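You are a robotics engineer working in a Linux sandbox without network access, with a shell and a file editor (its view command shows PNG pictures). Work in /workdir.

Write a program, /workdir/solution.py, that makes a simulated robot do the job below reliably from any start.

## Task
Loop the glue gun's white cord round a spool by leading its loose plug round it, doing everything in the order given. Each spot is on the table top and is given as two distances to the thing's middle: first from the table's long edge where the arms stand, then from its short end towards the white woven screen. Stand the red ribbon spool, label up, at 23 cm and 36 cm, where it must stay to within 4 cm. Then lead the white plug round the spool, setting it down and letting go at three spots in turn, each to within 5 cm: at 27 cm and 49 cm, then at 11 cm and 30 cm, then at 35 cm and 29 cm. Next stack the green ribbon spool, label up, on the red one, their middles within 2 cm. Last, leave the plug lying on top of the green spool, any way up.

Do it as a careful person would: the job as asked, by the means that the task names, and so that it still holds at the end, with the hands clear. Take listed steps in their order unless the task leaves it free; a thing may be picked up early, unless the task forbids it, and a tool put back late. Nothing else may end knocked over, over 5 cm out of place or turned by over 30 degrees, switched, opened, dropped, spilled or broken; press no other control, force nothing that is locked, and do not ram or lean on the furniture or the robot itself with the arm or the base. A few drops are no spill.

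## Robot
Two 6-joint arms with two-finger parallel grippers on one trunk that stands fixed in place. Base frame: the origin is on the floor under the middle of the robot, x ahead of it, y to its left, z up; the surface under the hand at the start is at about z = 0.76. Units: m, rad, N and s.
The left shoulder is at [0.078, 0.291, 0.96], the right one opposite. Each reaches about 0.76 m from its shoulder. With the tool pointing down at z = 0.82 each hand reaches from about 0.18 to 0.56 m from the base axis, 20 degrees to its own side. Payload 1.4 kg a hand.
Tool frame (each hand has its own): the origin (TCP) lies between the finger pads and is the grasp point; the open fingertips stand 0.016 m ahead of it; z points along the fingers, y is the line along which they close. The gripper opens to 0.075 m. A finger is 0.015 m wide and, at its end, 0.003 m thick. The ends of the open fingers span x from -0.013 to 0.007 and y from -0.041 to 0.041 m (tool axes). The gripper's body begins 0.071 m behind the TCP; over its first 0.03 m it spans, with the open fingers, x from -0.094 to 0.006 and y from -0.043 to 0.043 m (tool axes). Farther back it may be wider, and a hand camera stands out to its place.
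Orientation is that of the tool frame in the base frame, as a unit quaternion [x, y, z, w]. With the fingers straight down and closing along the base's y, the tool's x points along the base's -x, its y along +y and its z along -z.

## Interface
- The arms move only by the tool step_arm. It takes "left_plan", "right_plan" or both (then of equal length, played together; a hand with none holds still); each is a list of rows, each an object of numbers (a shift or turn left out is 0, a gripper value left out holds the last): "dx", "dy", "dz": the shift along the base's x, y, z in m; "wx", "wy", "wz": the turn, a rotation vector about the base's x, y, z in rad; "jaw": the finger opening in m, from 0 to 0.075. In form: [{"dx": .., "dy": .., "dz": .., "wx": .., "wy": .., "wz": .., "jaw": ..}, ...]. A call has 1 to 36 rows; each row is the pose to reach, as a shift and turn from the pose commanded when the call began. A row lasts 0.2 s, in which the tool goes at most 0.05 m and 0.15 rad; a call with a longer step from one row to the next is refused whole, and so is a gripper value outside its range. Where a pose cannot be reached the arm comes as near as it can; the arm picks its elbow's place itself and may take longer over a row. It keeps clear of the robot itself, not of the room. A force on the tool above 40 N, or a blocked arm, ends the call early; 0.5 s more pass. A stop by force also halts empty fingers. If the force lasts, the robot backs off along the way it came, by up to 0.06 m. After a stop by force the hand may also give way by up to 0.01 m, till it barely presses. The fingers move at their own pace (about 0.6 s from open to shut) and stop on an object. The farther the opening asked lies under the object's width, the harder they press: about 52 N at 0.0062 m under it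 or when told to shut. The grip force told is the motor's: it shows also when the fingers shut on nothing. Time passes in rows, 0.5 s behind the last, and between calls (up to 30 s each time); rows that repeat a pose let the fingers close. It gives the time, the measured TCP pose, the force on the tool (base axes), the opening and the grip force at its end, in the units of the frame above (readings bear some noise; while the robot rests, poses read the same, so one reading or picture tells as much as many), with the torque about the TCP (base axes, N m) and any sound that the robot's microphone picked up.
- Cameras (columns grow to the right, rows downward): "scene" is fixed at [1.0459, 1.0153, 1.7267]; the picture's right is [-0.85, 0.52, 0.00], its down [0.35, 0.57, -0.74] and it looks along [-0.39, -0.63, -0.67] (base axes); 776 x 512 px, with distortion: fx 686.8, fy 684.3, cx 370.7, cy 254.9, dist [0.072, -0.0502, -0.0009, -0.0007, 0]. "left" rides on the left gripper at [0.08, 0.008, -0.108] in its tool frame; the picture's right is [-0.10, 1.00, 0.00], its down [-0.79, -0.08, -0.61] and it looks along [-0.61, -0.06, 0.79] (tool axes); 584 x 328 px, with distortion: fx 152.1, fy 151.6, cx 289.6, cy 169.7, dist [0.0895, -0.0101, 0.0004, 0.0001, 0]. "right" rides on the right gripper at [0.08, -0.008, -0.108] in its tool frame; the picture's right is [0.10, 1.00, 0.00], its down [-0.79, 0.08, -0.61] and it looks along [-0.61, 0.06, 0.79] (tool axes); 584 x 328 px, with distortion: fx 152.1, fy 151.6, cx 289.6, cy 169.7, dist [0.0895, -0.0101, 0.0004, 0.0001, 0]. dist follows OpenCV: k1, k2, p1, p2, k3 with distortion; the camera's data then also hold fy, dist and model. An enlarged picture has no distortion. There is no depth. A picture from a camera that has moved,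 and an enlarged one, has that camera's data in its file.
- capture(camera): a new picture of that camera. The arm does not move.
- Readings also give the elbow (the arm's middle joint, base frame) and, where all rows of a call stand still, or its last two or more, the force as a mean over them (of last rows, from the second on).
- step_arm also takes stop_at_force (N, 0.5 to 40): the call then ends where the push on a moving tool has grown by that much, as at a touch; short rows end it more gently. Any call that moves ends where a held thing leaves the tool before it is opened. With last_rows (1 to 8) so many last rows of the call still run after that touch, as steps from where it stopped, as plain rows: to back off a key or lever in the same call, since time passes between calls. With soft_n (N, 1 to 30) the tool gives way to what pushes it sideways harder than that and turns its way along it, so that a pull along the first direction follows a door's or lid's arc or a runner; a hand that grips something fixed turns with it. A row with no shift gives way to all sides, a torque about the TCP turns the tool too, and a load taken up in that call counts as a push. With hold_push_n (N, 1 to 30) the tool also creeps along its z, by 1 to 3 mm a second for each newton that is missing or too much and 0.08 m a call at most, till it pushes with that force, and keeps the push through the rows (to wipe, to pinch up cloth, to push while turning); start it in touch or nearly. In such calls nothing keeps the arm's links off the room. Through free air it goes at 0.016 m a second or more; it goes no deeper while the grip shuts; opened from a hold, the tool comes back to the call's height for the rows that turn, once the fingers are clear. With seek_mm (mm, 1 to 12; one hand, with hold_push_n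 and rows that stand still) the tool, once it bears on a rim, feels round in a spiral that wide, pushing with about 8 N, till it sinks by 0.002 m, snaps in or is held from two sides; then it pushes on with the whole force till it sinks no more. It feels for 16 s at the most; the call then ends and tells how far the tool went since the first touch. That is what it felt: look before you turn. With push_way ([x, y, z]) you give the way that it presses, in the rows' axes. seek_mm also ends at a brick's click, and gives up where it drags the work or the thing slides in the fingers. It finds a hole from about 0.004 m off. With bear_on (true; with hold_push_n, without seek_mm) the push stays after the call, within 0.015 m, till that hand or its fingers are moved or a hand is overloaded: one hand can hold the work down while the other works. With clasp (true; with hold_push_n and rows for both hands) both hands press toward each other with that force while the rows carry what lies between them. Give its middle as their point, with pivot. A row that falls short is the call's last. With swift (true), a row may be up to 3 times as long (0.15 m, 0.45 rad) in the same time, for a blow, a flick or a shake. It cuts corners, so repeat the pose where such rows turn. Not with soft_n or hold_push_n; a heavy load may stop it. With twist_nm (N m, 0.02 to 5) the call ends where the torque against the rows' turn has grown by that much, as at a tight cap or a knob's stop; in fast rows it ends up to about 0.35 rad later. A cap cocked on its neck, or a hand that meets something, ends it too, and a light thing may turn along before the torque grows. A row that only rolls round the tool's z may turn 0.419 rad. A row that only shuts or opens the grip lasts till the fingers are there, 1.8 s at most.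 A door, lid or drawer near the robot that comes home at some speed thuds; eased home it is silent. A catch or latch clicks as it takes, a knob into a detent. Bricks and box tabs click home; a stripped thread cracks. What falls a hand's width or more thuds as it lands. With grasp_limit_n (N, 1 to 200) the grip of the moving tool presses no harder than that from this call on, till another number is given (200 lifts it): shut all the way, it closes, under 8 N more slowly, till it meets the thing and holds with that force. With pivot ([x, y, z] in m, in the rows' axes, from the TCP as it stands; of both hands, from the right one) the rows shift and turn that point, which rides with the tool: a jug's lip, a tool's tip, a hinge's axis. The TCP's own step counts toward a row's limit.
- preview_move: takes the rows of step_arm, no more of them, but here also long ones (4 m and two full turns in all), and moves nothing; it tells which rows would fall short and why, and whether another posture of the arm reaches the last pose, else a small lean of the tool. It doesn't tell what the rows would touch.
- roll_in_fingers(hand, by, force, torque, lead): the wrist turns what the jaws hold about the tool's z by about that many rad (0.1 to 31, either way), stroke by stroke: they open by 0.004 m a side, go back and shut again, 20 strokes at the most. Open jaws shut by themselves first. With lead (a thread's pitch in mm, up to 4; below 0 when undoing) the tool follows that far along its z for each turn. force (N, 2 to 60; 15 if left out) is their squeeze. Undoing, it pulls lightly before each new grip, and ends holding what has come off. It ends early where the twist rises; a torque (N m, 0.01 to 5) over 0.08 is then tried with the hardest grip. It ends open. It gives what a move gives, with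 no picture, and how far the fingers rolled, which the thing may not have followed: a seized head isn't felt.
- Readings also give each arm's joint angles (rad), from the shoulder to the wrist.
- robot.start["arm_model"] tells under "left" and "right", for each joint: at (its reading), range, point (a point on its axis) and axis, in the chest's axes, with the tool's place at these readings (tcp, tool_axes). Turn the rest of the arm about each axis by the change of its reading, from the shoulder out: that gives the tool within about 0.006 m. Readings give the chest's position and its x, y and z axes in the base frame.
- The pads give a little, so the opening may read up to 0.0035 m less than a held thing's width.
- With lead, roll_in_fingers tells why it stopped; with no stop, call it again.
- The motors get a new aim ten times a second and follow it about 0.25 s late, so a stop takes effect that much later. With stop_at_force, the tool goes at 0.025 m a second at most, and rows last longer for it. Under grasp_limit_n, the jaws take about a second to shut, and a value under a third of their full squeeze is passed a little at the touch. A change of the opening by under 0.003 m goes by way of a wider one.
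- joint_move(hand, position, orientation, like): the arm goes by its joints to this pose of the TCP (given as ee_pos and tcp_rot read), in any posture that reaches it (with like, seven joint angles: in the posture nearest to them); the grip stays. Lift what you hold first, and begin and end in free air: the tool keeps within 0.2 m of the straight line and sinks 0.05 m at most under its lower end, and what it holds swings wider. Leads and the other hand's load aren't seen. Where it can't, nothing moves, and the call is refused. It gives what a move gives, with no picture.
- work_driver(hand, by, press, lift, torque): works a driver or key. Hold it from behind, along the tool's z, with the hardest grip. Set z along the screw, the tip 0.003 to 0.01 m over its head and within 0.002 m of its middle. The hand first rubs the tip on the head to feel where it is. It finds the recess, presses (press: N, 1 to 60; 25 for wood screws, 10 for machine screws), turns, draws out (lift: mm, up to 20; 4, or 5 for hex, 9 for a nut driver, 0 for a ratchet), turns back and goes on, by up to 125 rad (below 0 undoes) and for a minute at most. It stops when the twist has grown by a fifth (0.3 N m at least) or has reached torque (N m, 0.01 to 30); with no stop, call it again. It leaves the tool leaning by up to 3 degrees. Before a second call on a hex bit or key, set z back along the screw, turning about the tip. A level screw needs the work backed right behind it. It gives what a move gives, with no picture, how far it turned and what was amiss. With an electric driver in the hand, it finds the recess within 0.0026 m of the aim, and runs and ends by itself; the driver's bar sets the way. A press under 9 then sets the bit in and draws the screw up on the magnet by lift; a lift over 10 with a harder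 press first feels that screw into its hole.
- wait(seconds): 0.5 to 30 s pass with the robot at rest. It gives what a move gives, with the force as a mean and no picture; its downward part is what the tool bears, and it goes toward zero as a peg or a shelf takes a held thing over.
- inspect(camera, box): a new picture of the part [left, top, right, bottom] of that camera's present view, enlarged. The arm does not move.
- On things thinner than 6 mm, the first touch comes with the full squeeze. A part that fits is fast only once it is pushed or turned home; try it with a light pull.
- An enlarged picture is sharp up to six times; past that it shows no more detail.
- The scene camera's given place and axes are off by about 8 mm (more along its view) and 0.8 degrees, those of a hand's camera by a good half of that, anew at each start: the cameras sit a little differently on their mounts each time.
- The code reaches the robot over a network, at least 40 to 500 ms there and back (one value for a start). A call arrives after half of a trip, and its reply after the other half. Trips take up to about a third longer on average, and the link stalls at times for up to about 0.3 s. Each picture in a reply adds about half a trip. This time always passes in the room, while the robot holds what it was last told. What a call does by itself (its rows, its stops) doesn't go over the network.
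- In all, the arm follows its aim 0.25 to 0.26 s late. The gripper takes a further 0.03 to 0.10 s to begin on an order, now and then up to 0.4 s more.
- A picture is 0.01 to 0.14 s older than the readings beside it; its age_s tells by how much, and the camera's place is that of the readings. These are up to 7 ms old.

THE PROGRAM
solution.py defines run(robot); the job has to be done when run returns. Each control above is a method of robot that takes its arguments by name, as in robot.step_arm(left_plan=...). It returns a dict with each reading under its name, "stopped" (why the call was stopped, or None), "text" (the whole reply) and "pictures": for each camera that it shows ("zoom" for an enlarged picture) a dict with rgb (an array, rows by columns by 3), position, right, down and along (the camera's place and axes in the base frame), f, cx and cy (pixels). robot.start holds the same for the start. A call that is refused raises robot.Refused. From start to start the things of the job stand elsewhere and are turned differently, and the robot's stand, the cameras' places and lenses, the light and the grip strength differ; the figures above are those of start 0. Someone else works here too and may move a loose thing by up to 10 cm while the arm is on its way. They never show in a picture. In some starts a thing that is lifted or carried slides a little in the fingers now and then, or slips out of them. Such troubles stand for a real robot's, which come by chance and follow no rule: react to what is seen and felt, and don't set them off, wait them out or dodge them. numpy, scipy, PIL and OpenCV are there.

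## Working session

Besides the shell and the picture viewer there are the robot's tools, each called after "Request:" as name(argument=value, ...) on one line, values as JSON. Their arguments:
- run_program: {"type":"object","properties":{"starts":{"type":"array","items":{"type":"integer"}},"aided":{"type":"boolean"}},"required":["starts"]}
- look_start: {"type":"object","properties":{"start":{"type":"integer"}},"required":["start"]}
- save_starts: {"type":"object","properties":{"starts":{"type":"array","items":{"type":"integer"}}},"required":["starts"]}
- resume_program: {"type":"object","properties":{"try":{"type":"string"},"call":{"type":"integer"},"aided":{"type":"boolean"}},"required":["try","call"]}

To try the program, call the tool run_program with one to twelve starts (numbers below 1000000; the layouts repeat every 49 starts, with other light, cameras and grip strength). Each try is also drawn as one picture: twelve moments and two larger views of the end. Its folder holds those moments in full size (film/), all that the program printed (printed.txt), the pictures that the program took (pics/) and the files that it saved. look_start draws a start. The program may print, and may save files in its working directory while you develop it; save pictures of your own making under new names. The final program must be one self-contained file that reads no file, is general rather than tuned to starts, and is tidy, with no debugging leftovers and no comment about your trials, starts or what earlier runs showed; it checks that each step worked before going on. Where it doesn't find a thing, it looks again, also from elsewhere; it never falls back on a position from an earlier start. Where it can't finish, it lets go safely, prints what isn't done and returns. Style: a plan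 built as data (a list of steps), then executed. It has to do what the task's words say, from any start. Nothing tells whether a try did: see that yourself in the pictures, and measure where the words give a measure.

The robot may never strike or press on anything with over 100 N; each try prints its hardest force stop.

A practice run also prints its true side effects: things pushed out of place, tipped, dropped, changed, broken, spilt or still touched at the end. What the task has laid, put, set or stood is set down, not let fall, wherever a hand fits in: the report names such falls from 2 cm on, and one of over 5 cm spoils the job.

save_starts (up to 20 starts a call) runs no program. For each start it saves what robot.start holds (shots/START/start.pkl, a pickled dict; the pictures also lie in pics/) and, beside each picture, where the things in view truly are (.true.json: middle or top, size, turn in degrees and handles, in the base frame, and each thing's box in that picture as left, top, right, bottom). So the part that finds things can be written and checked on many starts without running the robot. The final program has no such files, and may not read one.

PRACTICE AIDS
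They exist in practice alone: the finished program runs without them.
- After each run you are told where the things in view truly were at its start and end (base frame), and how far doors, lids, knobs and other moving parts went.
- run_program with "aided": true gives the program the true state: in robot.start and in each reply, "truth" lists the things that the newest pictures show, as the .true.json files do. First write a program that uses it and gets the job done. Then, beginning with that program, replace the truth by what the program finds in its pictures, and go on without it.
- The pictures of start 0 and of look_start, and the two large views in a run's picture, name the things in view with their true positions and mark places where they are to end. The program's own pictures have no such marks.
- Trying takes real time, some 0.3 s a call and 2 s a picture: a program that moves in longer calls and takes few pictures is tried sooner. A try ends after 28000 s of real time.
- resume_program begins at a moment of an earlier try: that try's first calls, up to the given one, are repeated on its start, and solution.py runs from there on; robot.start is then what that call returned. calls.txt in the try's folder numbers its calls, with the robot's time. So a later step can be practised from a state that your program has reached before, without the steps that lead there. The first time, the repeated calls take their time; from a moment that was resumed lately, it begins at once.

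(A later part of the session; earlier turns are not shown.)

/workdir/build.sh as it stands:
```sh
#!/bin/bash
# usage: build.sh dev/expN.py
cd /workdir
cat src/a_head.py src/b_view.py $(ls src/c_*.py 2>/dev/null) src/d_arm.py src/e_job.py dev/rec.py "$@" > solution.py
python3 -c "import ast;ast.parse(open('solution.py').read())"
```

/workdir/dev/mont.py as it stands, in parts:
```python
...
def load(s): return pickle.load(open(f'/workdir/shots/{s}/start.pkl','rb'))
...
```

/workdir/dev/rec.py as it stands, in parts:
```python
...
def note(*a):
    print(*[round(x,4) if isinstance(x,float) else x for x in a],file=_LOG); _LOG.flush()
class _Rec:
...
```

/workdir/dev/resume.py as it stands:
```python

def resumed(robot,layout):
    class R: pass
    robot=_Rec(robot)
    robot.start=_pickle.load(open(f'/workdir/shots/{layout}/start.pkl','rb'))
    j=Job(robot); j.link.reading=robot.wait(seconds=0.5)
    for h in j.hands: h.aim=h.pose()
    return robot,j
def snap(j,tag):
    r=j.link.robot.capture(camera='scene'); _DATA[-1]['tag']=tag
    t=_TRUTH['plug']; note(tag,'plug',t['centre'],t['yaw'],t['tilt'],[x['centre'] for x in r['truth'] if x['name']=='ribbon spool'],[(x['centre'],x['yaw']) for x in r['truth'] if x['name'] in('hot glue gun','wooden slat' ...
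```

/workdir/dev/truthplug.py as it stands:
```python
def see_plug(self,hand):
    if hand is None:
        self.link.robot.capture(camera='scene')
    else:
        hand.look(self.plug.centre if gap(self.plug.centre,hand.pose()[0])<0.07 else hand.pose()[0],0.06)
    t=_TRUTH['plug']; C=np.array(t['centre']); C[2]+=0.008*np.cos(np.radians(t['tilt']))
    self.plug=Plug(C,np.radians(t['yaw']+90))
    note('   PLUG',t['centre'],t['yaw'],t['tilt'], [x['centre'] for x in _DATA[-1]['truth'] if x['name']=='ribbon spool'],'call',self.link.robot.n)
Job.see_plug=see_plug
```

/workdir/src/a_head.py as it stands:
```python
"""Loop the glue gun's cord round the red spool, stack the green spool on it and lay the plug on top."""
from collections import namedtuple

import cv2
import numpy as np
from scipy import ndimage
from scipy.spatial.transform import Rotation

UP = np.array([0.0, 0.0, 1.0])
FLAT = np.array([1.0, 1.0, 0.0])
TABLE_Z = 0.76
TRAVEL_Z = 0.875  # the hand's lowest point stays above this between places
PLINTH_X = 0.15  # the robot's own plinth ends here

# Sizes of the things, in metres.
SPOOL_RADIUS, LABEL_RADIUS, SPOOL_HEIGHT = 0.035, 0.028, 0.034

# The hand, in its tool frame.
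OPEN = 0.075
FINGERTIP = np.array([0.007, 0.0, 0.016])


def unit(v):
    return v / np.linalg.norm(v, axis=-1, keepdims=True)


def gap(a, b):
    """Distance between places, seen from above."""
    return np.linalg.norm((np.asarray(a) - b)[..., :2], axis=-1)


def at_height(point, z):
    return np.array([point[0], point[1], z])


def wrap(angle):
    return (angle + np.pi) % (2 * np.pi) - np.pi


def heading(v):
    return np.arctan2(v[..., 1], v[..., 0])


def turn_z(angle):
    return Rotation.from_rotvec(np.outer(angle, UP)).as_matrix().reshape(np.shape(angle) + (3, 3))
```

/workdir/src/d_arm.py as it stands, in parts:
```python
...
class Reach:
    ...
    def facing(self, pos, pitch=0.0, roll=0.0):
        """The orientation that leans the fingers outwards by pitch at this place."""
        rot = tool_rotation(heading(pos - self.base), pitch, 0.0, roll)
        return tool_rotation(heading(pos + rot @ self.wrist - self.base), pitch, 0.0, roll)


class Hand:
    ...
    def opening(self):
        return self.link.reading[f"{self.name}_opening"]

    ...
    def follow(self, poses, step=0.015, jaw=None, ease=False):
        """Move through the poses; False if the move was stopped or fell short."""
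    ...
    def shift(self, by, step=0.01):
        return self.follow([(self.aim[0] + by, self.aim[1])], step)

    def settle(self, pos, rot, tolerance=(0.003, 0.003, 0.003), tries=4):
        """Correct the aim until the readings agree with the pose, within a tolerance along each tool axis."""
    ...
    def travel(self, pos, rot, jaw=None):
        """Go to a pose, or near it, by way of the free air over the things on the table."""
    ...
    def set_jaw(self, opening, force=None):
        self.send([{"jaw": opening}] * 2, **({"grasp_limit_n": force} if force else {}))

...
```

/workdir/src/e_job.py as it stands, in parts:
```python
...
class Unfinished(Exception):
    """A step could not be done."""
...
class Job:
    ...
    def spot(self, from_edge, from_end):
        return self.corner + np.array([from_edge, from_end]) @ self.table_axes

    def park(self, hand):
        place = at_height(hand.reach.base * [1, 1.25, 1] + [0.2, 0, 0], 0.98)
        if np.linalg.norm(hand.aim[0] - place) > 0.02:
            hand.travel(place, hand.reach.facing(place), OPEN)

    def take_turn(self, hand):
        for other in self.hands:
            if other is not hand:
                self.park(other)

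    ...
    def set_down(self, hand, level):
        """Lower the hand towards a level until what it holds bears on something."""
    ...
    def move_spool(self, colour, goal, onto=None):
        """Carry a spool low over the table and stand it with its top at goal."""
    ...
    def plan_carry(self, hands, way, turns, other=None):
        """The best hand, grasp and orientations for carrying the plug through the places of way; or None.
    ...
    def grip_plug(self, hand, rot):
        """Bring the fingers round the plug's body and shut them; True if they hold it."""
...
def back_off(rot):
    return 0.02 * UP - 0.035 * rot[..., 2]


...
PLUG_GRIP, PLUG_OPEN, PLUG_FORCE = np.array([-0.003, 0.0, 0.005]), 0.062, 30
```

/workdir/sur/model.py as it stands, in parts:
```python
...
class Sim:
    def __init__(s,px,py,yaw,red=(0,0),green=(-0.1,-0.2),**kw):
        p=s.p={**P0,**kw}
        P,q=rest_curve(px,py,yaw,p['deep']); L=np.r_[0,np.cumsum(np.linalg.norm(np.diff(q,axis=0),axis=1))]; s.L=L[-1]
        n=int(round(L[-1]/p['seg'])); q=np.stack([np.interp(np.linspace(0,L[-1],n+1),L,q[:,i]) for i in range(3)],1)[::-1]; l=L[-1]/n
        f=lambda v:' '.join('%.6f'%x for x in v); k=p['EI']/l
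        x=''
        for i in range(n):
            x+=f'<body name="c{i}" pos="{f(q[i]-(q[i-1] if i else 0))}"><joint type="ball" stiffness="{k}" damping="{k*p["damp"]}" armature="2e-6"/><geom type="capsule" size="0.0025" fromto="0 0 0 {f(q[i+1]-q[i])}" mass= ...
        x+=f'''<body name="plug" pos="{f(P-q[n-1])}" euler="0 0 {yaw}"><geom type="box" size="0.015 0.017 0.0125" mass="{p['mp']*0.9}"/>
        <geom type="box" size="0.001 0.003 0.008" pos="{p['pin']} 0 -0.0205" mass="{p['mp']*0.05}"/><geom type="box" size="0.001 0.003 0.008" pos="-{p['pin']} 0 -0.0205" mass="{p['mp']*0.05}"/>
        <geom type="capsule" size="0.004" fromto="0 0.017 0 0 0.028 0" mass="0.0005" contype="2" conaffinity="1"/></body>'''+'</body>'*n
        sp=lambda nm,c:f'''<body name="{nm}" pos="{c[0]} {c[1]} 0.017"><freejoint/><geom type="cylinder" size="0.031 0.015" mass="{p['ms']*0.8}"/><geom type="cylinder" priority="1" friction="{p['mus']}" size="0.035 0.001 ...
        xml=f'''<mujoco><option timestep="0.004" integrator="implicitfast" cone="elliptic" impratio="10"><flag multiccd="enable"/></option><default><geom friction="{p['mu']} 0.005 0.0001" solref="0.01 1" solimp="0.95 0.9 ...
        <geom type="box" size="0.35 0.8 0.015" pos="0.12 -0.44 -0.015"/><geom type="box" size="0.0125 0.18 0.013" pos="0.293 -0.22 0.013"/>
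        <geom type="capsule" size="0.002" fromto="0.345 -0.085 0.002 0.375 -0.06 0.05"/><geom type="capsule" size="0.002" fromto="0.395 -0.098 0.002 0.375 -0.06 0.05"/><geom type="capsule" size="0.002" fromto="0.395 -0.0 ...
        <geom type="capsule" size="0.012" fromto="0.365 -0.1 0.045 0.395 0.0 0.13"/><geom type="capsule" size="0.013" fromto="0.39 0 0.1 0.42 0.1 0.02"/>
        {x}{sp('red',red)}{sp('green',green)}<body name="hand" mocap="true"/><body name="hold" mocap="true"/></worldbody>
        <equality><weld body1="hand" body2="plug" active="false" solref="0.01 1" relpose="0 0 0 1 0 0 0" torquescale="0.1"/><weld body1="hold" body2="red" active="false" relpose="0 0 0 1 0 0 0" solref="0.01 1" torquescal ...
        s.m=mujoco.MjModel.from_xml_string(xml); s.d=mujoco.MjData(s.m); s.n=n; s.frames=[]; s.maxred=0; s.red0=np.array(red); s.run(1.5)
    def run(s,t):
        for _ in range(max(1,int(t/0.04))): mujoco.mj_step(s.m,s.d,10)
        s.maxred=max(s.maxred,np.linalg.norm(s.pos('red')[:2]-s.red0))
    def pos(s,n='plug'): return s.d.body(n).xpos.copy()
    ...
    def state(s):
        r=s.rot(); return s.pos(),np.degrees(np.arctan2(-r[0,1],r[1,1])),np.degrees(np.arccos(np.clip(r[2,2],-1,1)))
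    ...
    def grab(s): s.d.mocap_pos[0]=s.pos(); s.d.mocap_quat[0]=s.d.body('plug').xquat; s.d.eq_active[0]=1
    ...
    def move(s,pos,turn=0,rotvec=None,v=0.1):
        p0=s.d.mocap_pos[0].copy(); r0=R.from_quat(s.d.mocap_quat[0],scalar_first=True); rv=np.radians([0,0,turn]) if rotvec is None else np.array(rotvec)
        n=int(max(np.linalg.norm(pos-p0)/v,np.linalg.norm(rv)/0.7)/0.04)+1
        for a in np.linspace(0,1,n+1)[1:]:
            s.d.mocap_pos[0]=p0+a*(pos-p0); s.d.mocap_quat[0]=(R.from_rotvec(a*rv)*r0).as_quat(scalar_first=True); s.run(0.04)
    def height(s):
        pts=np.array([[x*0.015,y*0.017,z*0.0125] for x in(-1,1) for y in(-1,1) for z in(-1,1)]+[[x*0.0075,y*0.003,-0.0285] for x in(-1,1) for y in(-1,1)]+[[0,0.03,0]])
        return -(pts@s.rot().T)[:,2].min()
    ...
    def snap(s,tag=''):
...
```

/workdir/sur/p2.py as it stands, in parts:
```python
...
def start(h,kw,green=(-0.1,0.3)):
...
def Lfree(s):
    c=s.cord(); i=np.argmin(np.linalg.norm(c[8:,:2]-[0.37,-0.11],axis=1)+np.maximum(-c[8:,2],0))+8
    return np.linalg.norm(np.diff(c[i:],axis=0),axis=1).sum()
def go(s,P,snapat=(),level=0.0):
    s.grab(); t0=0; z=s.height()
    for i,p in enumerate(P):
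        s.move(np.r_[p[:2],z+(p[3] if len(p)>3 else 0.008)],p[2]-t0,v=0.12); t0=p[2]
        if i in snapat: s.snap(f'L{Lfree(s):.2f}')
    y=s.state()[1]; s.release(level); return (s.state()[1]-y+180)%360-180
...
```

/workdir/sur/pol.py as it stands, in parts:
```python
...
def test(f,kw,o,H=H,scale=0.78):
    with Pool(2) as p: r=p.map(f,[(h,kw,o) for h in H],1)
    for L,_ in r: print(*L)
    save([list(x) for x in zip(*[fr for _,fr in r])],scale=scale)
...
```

View /workdir/dev/a.png

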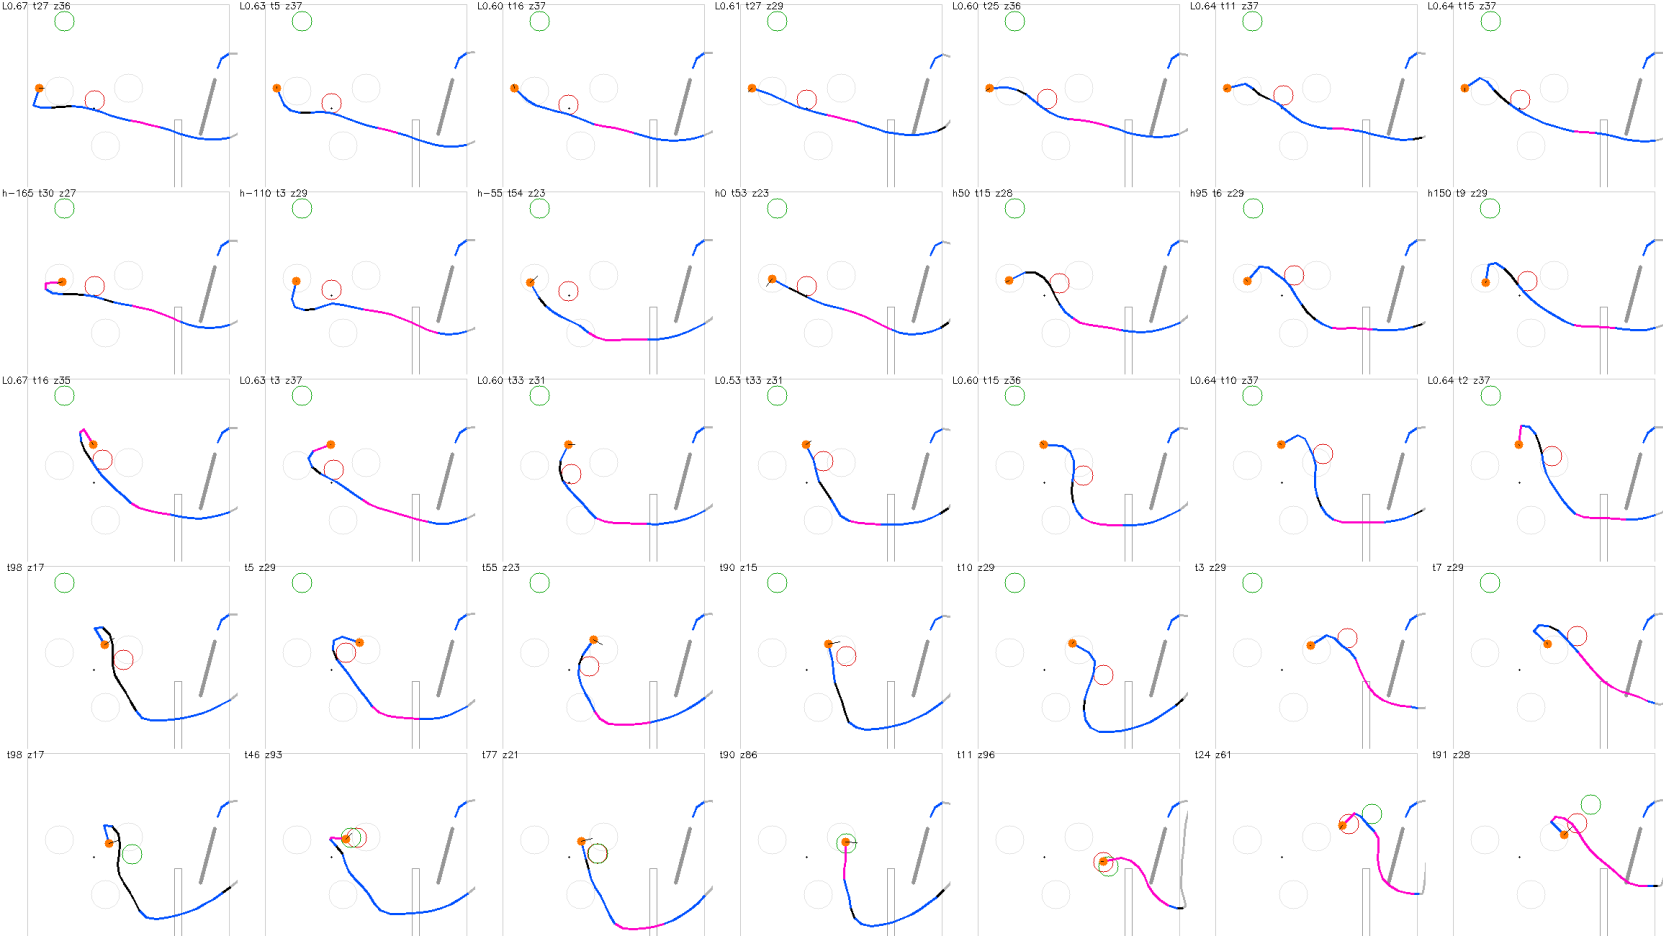

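```bash
cd /workdir/sur && sed -i 's|<weld body1="hand" body2="plug" active="false" solref="0.01 1" relpose="0 0 0 1 0 0 0" torquescale="0.1"/>|<weld body1="hand" body2="plug" active="false" solref="0.01 1" solimp="0.999 0.9999 0.001" relpose="0 0 0 1 0 0 0" torquescale="1"/>|' model.py && rm -f /tmp/s1_* && cat > t.py <<'EOF'
from p2 import *
s=start(0,{}); s.grab(); y=s.state()[1]; p=s.pos()
for i in range(4):
    s.move(p+[-0.04*i,0,0.01],-45); print(s.state()[1]-y,s.state()[2],s.pos()-s.d.mocap_pos[0])
EOF
python3 t.py && python3 p2.py
```

```text
-44.65353609002284 3.541713717933874 [-2.30867820e-06  2.24469640e-06 -4.81138521e-05]
-90.08984180915432 3.5255655688288834 [1.96706088e-04 6.69562930e-06 3.72479996e-06]
224.96217796523786 3.4739957963701373 [ 1.84259393e-04 -1.47266959e-05  6.24450193e-06]
180.00423872456273 3.4880017780024017 [ 1.70688702e-04 -1.58213806e-05 -1.42103542e-06]
-165 | 0.6 r27 red0.4 L0.70 | 9.9 r40 red7.9 L0.74 w-259 | False r-30 red11.2 w-228
-110 | 1.0 r1 red0.0 L0.81 | 3.1 r8 red2.4 L0.81 w-331 | False r-2 red2.4 w-223
 -55 | 2.3 r14 red0.0 L0.78 | 4.7 r17 red0.9 L0.78 w-331 | True r2 red0.9 w-174
   0 | 4.1 r-1 red0.0 L0.75 | 3.0 r4 red1.1 L0.75 w-337 | False r38 red1.4 w-262
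  50 | 3.2 r15 red0.0 L0.74 | 4.7 r-18 red0.0 L0.74 w32 | False r-29 red0.0 w-76
  95 | 1.2 r15 red4.8 L0.71 | 5.1 r74 red19.9 L0.71 w-256 | True r-13 red19.9 w-7
 150 | 2.2 r12 red5.9 L0.64 | 4.9 r118 red21.6 L0.60 w-224 | True r-0 red21.6 w101
22.949747323989868
```

View /workdir/dev/a.png

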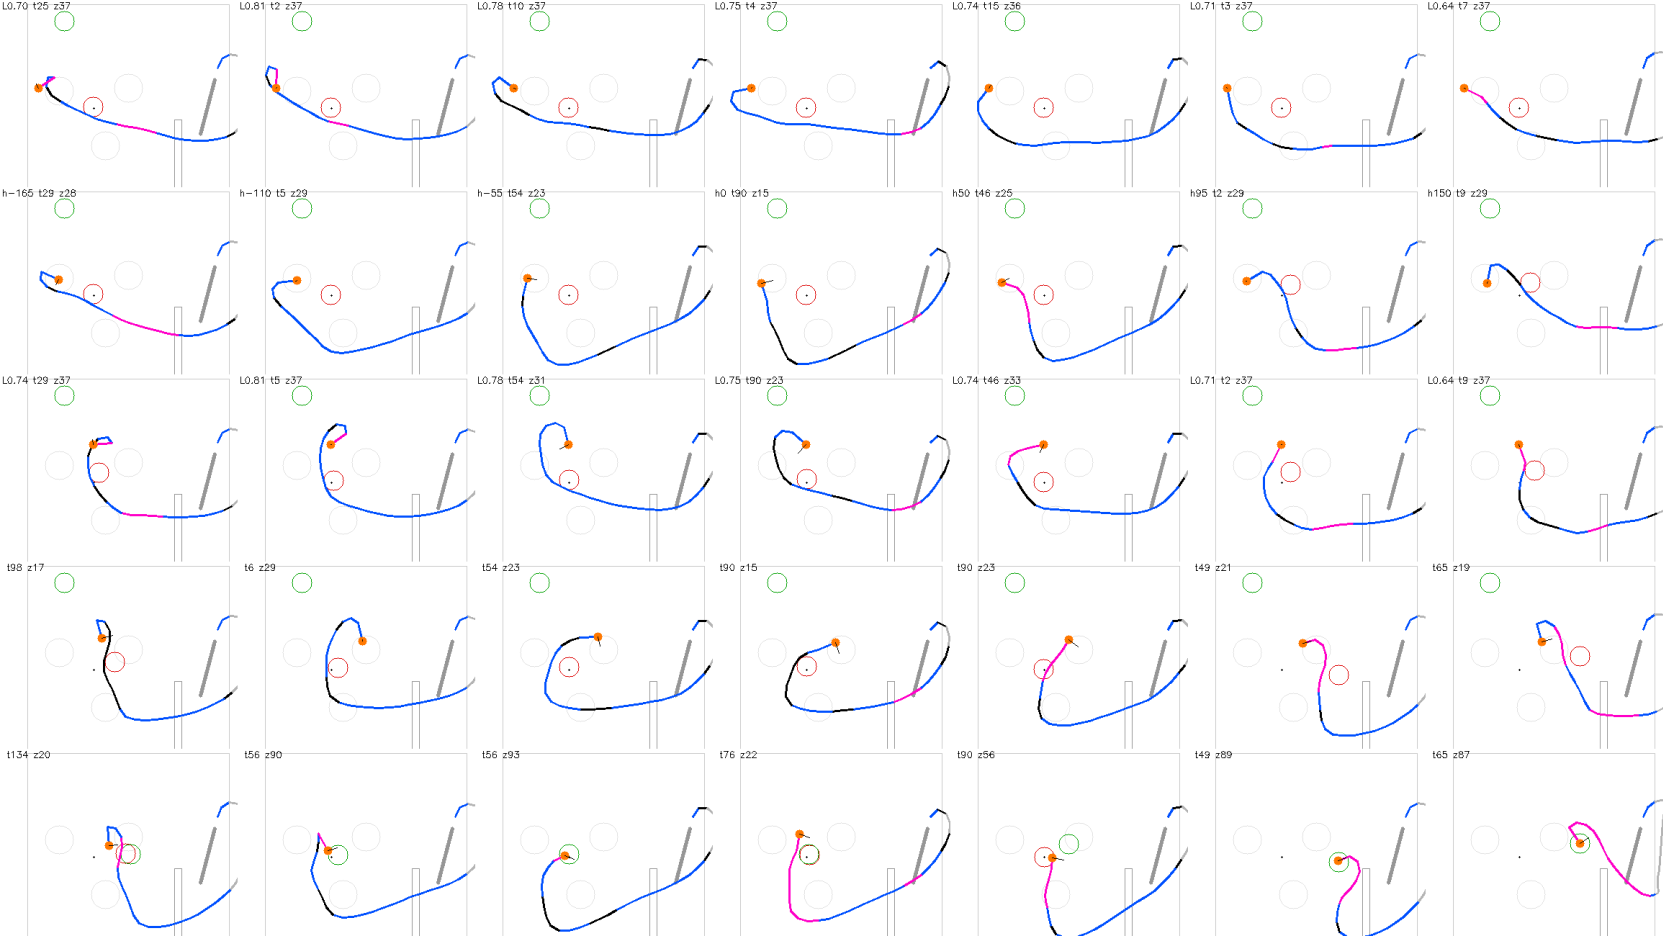

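```bash
cd /workdir/sur && cat fit2.py; tail -3 fit2.out; cat ../dev/cord.py | head -40; cat ../dev/sheet.py
```

```text
import os; os.environ['OMP_NUM_THREADS']='1'
from fit import *
import pickle
sys.path.insert(0,'../dev')
from sheet import data
for f in ('a_head','b_view'): exec(open(f'/workdir/src/{f}.py').read().replace('def wrap','def wrap2'))
D=data('../runs/013_start0'); v=View(D[0]['pic']); o=np.array([0.43,0.09,0.76])
red=v.project(np.array([0.428,0.081,0.794])); r,g,b=np.moveaxis(D[0]['pic']['rgb'].astype(float),-1,0); ys,xs=np.nonzero(r-g>70); k=np.hypot(xs-red[0],ys-red[1])<30; off=np.array([xs[k].mean(),ys[k].mean()-3])-red
W=[(0.441,-0.035,0.781,-133),(0.303,-0.017,0.781,-123),(0.206,-0.001,0.782,-113),(0.279,0.004,0.787,-122),(0.357,-0.012,0.787,-132),(0.455,-0.038,0.788,-142),(0.36,-0.014,0.915,-132),(0.258,-0.012,0.998,-132)]
T={2:((0,0),[(180,213),(260,192),(340,172),(400,145),(440,118),(128,412)]),3:((600,0),[(800,223),(850,231),(900,229),(940,212),(960,185),(965,160),(990,130),(730,412)]),5:((1200,0),[(1380,226),(1420,250),(1460,259),(1500,251),(1518,228),(1505,202),(1482,190),(1490,160),(1330,412)]),
6:((0,450),[(180,677),(220,692),(270,692),(310,668),(332,625),(330,575),(350,535),(132,862)]),7:((600,450),[(680,712),(720,672),(780,645),(860,598),(930,545),(980,490),(732,862)])}
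def shapes(**kw):
    s=Sim(0.18,-0.109,156,**kw); s.grab(); s.move(np.array([0.512,-0.1,0.789])-o,42); E=[]
    for i,(x,y,z,a) in enumerate(W):
        s.move(np.array([x,y,z+0.008])-o,(a-s.state()[1]+180)%360-180); s.run(0.5)
        if i in T:
            pts=((np.array(T[i][1])-T[i][0])/0.6818+[180,200])/2; c=s.cord()+o; c=np.stack([np.interp(np.linspace(0,len(c)-1,400),np.arange(len(c)),c[:,j]) for j in range(3)],1)
            E.append(np.linalg.norm(pts[:,None]-(v.project(c)+off),axis=-1).min(1).mean())
    return np.mean(E)
N=['EI','mp','ms','mu','muc','deep']
def f(x):
    k=dict(zip(N,np.exp(x).round(5).tolist()))
    try: a,b=scen(**k),shapes(**k)
    except Exception as e: return 99,0,0,k
    return a+b/8,a,b,k
if __name__=='__main__':
    from multiprocessing import Pool
    rng=np.random.default_rng(1); m=np.log([1.5e-3,0.025,0.025,0.35,1.0,0.24]); sd=np.array([0.6,0.5,0.5,0.35,0.35,0.15]); A=[]
    with Pool(2) as p:
        for it in range(5):
            X=m+sd*rng.normal(size=(22,6)); A+=[(*r,x) for r,x in zip(p.map(f,X,1),X)]; A.sort(key=lambda r:r[0])
            top=np.array([a[4] for a in A[:6]]); m=top.mean(0); sd=0.5*sd+0.5*top.std(0)
    for a in A[:8]: print(np.round(a[:3],2),a[3])
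[3.73 2.49 9.9 ] {'EI': 0.00226, 'mp': 0.03081, 'ms': 0.01372, 'mu': 0.40784, 'muc': 0.76601, 'deep': 0.26929}
[ 3.73  2.46 10.11] {'EI': 0.00153, 'mp': 0.03221, 'ms': 0.01352, 'mu': 0.39824, 'muc': 0.76723, 'deep': 0.30379}
[3.74 2.5  9.95] {'EI': 0.00207, 'mp': 0.02509, 'ms': 0.01565, 'mu': 0.48489, 'muc': 0.67363, 'deep': 0.28031}
import sys; sys.path.insert(0,'/workdir/dev')
from sheet import *
D=data(sys.argv[1]); box=eval(sys.argv[2]) if len(sys.argv)>2 else (80,150,560,450)
idx=[i for i,d in enumerate(D) if d['cam']=='scene' and not d['zoom']]
w=int(sys.argv[3]) if len(sys.argv)>3 else 450
sheet([D[i]['pic']['rgb'][box[1]:box[3],box[0]:box[2]] for i in idx],w=w,cols=1800//w,labels=[f"c{D[i]['n']} {D[i]['tag']}" for i in idx],aspect=(box[3]-box[1])/(box[2]-box[0]))
import sys,pickle,cv2,numpy as np
def data(run):
    D=pickle.load(open(run+'/data.pkl','rb'))
    for d in D:
        if d['pic'].get('jpg') is not None: d['pic']['rgb']=cv2.imdecode(d['pic'].pop('jpg'),1)
    return D
def sheet(ims,out='/workdir/dev/a.png',w=300,cols=6,labels=None,aspect=0.6):
    o=[]
    for i,im in enumerate(ims):
        if im.ndim==2: im=np.dstack([im]*3)
        im=np.clip(im,0,255).astype(np.uint8)
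        h=int(w*aspect); s=min(w/im.shape[1],h/im.shape[0])
        im=cv2.resize(np.ascontiguousarray(im[:,:,::-1]),(int(im.shape[1]*s),int(im.shape[0]*s)),interpolation=cv2.INTER_AREA)
        im=np.pad(im,((0,h-im.shape[0]),(0,w-im.shape[1]),(0,0)))
        cv2.putText(im,str(labels[i] if labels else i),(3,14),0,0.45,(255,0,255),1); o.append(im)
    while len(o)%cols: o.append(o[0]*0)
    cv2.imwrite(out,np.vstack([np.hstack(o[i:i+cols]) for i in range(0,len(o),cols)]))
if __name__=='__main__':
    D=data(sys.argv[1])
    idx=[i for i,d in enumerate(D) if len(sys.argv)<3 or eval(sys.argv[2])]
    w=int(sys.argv[3]) if len(sys.argv)>3 else 300
    sheet([D[i]['pic']['rgb'] for i in idx],w=w,cols=1800//w,labels=[f"{i} c{D[i]['n']} {D[i]['cam']} {D[i]['tag']}" for i in idx])
```

```bash
cd /workdir && cat > dev/lay.py <<'EOF'
import json,glob,pickle,numpy as np
def layout(s):
    T=json.load(open(glob.glob(f'/workdir/shots/{s}/pics/*scene.true.json')[0]))['things']
    f=[t for t in T if t['name']=='craft table far end'][0]['top']; c=np.array([f[0]-0.35,f[1]+0.22]); o=c+[0.23,-0.36]
    sp=[np.array(t['centre'][:2])-o for t in T if t['name']=='ribbon spool']; p=[t for t in T if t['name']=='glue gun plug']
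    return c,sp,p and (np.array(p[0]['centre'][:2])-o,(p[0]['yaw']-270+180)%360-180)
if __name__=='__main__':
    for s in range(49):
        c,sp,p=layout(s); print(s,c.round(2),*[x.round(2) for x in sp],p and p[0].round(2),p and p[1],end='\n' if s%2 else '   | ')
    m=pickle.load(open('shots/0/start.pkl','rb'))['arm_model']['left']; print(np.round(m['range'],2).tolist())
EOF
python3 dev/lay.py | sed 's/  */ /g; s/0\././g'
```

```text
0 [.2 .45] [ .07 -.13] [-.1 -.2] [ .18 -.11] -114.0 | 1 [.2 .4] [ .04 -.21] [-.09 -.23] [ .22 -.13] 157.0
2 [.25 .45] [ .02 -.13] [-.16 -.22] [ .23 -.1 ] 63.0 | 3 [.25 .4 ] [ .04 -.15] [-.15 -.22] [ .13 -.13] -19.0
4 [.2 .45] [ .02 -.18] [-.13 -.33] [ .15 -.11] -32.0 | 5 [.2 .4] [ .1 -.15] [-.06 -.31] [ .18 -.13] -164.0
6 [.2 .5] [ .02 -.23] [-.13 -.3 ] [ .2 -.14] 18.0 | 7 [.2 .5] [ .12 -.18] [-.12 -.29] [ .2 -.15] 8.0
8 [.2 .5] [ .04 -.13] [-.08 -.34] [ .15 -.11] 75.0 | 9 [.15 .4 ] [ .07 -.18] [-.11 -.31] [ .13 -.09] 156.0
10 [.15 .4 ] [ .09 -.16] [-.05 -.19] [ .23 -.14] 12.0 | 11 [.25 .4 ] [ .03 -.12] [-.14 -.23] [ .13 -.11] 95.0
12 [.2 .45] [ .04 -.14] [-.09 -.24] [ .21 -.1 ] 82.0 | 13 [.2 .4] [ .1 -.22] [-.17 -.26] [ .17 -.1 ] 143.0
14 [.25 .5 ] [ .02 -.16] [-.11 -.3 ] [ .21 -.14] -43.0 | 15 [.2 .45] [ .05 -.16] [-.11 -.23] [ .23 -.14] 113.0
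16 [.25 .5 ] [ .08 -.13] [-.14 -.21] [ .24 -.11] -103.0 | 17 [.25 .45] [ .06 -.12] [-.04 -.18] [ .24 -.1 ] -2.0
18 [.15 .45] [ .08 -.13] [-.17 -.15] [ .17 -.09] -142.0 | 19 [.2 .45] [ .08 -.18] [-.16 -.29] [ .2 -.09] 171.0
20 [.2 .45] [ .04 -.14] [-.11 -.23] [ .19 -.1 ] -48.0 | 21 [.2 .45] [ .07 -.14] [-.14 -.18] [ .16 -.11] 4.0
22 [.15 .45] [ .11 -.15] [-.07 -.32] [ .2 -.11] -158.0 | 23 [.25 .5 ] [ .09 -.15] [-.11 -.24] [ .23 -.11] -33.0
24 [.15 .4 ] [ .03 -.14] [-.06 -.28] [ .12 -.12] 39.0 | 25 [.25 .5 ] [ .11 -.23] [-.12 -.31] [ .22 -.11] -13.0
26 [.2 .5] [ .12 -.17] [-.06 -.2 ] [ .22 -.14] 54.0 | 27 [.25 .5 ] [ .07 -.18] [-.03 -.21] [ .22 -.16] -113.0
28 [.25 .45] [ .04 -.18] [-.07 -.24] [ .18 -.1 ] -104.0 | 29 [.2 .45] [ .04 -.17] [-.12 -.23] [ .13 -.11] -61.0
30 [.2 .5] [ .07 -.13] [-.15 -.18] [ .23 -.09] 85.0 | 31 [.25 .4 ] [ .07 -.13] [-.07 -.33] [ .21 -.1 ] -19.0
32 [.15 .4 ] [ .05 -.19] [-.14 -.23] [ .23 -.14] 104.0 | 33 [.25 .45] [ .03 -.13] [-.08 -.17] [ .2 -.11] 114.0
34 [.25 .5 ] [ .04 -.14] [-.08 -.3 ] [ .14 -.11] 109.0 | 35 [.25 .45] [ .13 -.19] [-.08 -.29] [ .22 -.11] -19.0
36 [.25 .45] [ .06 -.14] [-.05 -.2 ] [ .18 -.11] 73.0 | 37 [.2 .5] [ .08 -.19] [-.16 -.29] [ .12 -.1 ] -178.0
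38 [.2 .45] [ .02 -.17] [-.14 -.31] [ .19 -.13] -171.0 | 39 [.25 .5 ] [ .02 -.24] [-.12 -.26] [ .13 -.1 ] -108.0
40 [.2 .4] [ .12 -.17] [-.09 -.28] [ .22 -.14] 62.0 | 41 [.25 .5 ] [ .11 -.18] [-.15 -.24] [ .2 -.1] 33.0
42 [.15 .5 ] [ .07 -.22] [-.11 -.24] [ .14 -.11] -98.0 | 43 [.2 .45] [ .08 -.18] [-.14 -.27] [ .24 -.12] 49.0
44 [.2 .45] [ .03 -.14] [-.11 -.32] [ .2 -.11] -147.0 | 45 [.2 .5] [ .02 -.17] [-.12 -.23] [ .18 -.15] 67.0
46 [.2 .45] [ .02 -.16] [-.06 -.31] [ .11 -.1 ] -82.0 | 47 [.25 .45] [ .02 -.17] [-.13 -.29] [ .11 -.15] -59.0
48 [.2 .5] [ .07 -.15] [-.13 -.3 ] [ .22 -.11] -56.0 | [[-2.58, 3.02], [-1.54, 2.06], [.0, .0], [.03, 3.05], [-1.54, 1.54], [.03, 3.11], [-2.06, 2.06]]
```

```bash
cd /workdir/sur && python3 - <<'EOF'
s=open('model.py').read()
s=s.replace('''<body name="hold" mocap="true"/>''','''<body name="hold" mocap="true"/><body name="finger" mocap="true" pos="0 0 1"><geom type="capsule" size="0.006" fromto="0 0 -0.01 0 0 0.1" contype="0" conaffinity="2" priority="3" friction="0.8"/></body>''')
s=s.replace('''    def height(s):''','''    def sweep(s,pts,v=0.1):
        s.d.mocap_pos[2]=[*pts[0],0]
        for a,b in zip(pts,pts[1:]):
            a,b=np.array(a),np.array(b)
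            for t in np.linspace(0,1,int(np.linalg.norm(b-a)/v/0.008)+2): s.d.mocap_pos[2][:2]=a+t*(b-a); mujoco.mj_step(s.m,s.d,2)
        s.run(0.2)
    def unsweep(s):
        for z in np.linspace(0,0.12,15): s.d.mocap_pos[2][2]=z; s.run(0.04)
        s.d.mocap_pos[2]=[0,0,1]; s.run(0.5)
    def height(s):''')
open('model.py','w').write(s)
s=open('p2.py').read()
s=s.replace('''        s.move(np.r_[p[:2],z+''','''        if p[0]=='sweep': s.sweep(p[1]); s.snap(f'L{Lfree(s):.2f}'); s.unsweep(); continue
        s.move(np.r_[p[:2],z+''')
open('p2.py','w').write(s)
EOF
cat > t.py <<'EOF'
from p2 import *
o=dict(P2=[[-0.05,-0.13,-10],[-0.14,-0.06,-30],['sweep',[(0.14,0.02),(0.12,-0.1),(0.04,-0.27)]],[-0.14,0.0,-70],[-0.14,0.08,-90],[-0.13,0.06,-80]],s2=[],
           P3=[[-0.12,0.12,-40],[-0.05,0.16,-80],[0.04,0.15,-100],[0.11,0.08,-100],[0.1,0.09,-80]],s3=[2],t4=[0,20])
test(f6,{},o,scale=0.72)
EOF
python3 t.py
```

```text
-165 | 1.4 r30 red1.2 L0.74 | 9.8 r31 red9.2 L0.74 w-241 | False r-29 red9.2 w87
-110 | 1.0 r11 red0.0 L0.74 | 2.8 r1 red4.9 L0.77 w-339 | False r34 red5.5 w-301
 -55 | 3.5 r34 red0.0 L0.67 | 3.1 r3 red2.1 L0.71 w-328 | False r60 red2.7 w-236
   0 | 4.4 r23 red0.0 L0.64 | 2.9 r-1 red6.3 L0.64 w-315 | True r3 red6.6 w-130
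  50 | 1.5 r20 red0.5 L0.74 | 6.7 r-11 red10.9 L0.74 w-291 | True r-23 red10.9 w-135
  95 | 1.1 r3 red4.6 L0.82 | 5.3 r47 red17.0 L0.82 w-269 | True r-14 red17.0 w-24
 150 | 1.0 r7 red0.6 L0.82 | 5.8 r56 red10.6 L0.82 w-297 | True r2 red10.6 w53
```

View /workdir/dev/a.png

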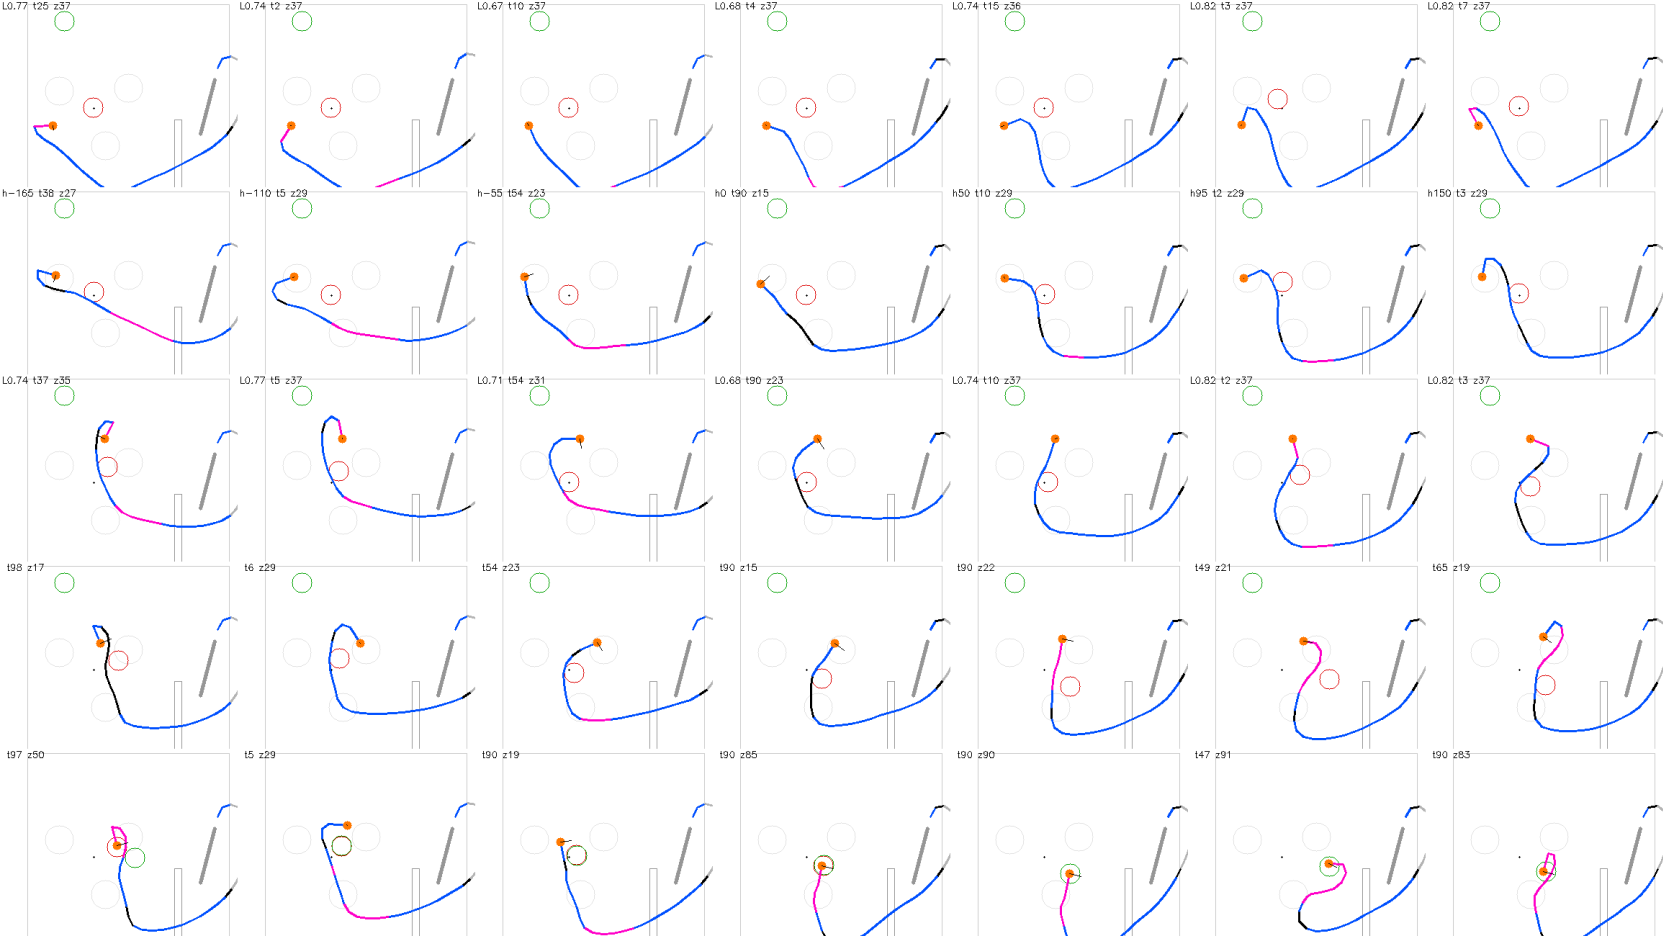

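```bash
cd /workdir && cat > dev/x.py <<'EOF'
def begin(robot):
    robot=_Rec(robot); j=Job(robot)
    f=[t for t in robot.start['truth'] if t['name']=='craft table far end'][0]['top']
    j.corner=np.array([f[0]-0.35,f[1]+0.22,TABLE_Z]); j.table_axes=np.array([[1.0,0,0],[0,-1.0,0]]); j.o=j.spot(0.23,0.36)
    sp=sorted([np.array(t['centre'])+[0,0,0.017] for t in robot.start['truth'] if t['name']=='ribbon spool'],key=lambda c:c[0])
    j.spools=dict(green=sp[0],red=sp[1]); note('origin',j.o)
    return robot,j
def lead(j,P,hands,level=0.0,mid=None,tag=''):
    """P rows: x,y,turn[,dz] relative to the red goal"""
    z=j.plug.centre[2]; way=np.array([j.plug.centre+0.01*UP]+[at_height(j.o+[p[0],p[1],0],z+(p[3] if len(p)>3 else 0.01)) for p in P])
    for attempt in range(3):
        way[0]=j.plug.centre+UP*max(0.01,way[1][2]-z-0.01)
        carry=j.plan_carry(hands,way,np.radians([0]+[p[2] for p in P]))
        if carry is None: raise Unfinished('reach')
        hand=carry.hand; j.take_turn(hand)
        if j.grip_plug(hand,carry.grasp): break
    else: raise Unfinished('grip')
    j.see_plug(hand); height=j.plug.centre[2]-TABLE_Z
    poses=list(zip(way-carry.rots@PLUG_GRIP,carry.rots))
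    for i,p in enumerate(poses):
        hand.follow([p],ease=True)
        if mid and i==mid[0]: mid[1](j,hand)
        if i: snap(j,f'{tag}.{i}')
    end,rot=poses[-1]; hand.settle(end,rot,(0.004,0.004,0.01),2)
    j.set_down(hand,end[2]-way[-1][2]+TABLE_Z+level+height); note('  carried',hand.opening()); j.see_plug(hand)
    hand.set_jaw(PLUG_OPEN); hand.follow([(hand.aim[0]+1.8*back_off(rot),rot)],ease=True); j.see_plug(hand)
    j.park(hand); snap(j,tag); j.see_plug(None)
def sweep(j,other):
    h=j.hands[1]; P=[j.o+[*p,0.028] for p in((0.11,-0.02),(0.11,-0.12),(0.03,-0.26))]
    rot=h.reach.facing(P[0],0.5); h.travel(P[0]+0.05*UP,rot,0.0); h.follow([(p,h.reach.facing(p,0.5)) for p in P],ease=True); snap(j,'swept'); h.shift(0.08*UP); j.park(h)
def run(robot):
    robot,j=begin(robot); left,right=j.hands
    try:
        j.see_plug(None); snap(j,'start')
        for i in range(4):
            if j.move_spool('red',j.o+SPOOL_HEIGHT*UP) is not None: break
        for i in range(4):
            if j.move_spool('green',at_height(j.spools['red'],TABLE_Z+2*SPOOL_HEIGHT),'red') is not None: break
        j.see_plug(None)
        lead(j,[(0.01,-0.14,0,0.03),(0.04,-0.13,0)],j.hands,tag='s1')
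        lead(j,[(-0.05,-0.13,-10),(-0.13,-0.06,-40),(-0.13,0.0,-90),(-0.12,0.06,-95)],[left],mid=(2,sweep),tag='s2')
        lead(j,[(-0.1,0.12,-50),(-0.04,0.14,-100),(0.02,0.12,-90)],[left],tag='s3')
        g=j.spools['green']-j.o
        lead(j,[(0.02,0.1,-20,0.085),(g[0]-0.02,g[1]-0.03,-60,0.085),(g[0],g[1],-40,0.085)],[left],level=0.068,tag='end')
    except Unfinished as e: note('UNFINISHED',e)
    finally: _pickle.dump(_DATA,open('data.pkl','wb'))
EOF
./build.sh dev/resume.py dev/truthplug.py dev/x.py
```

```text
(no output)
```

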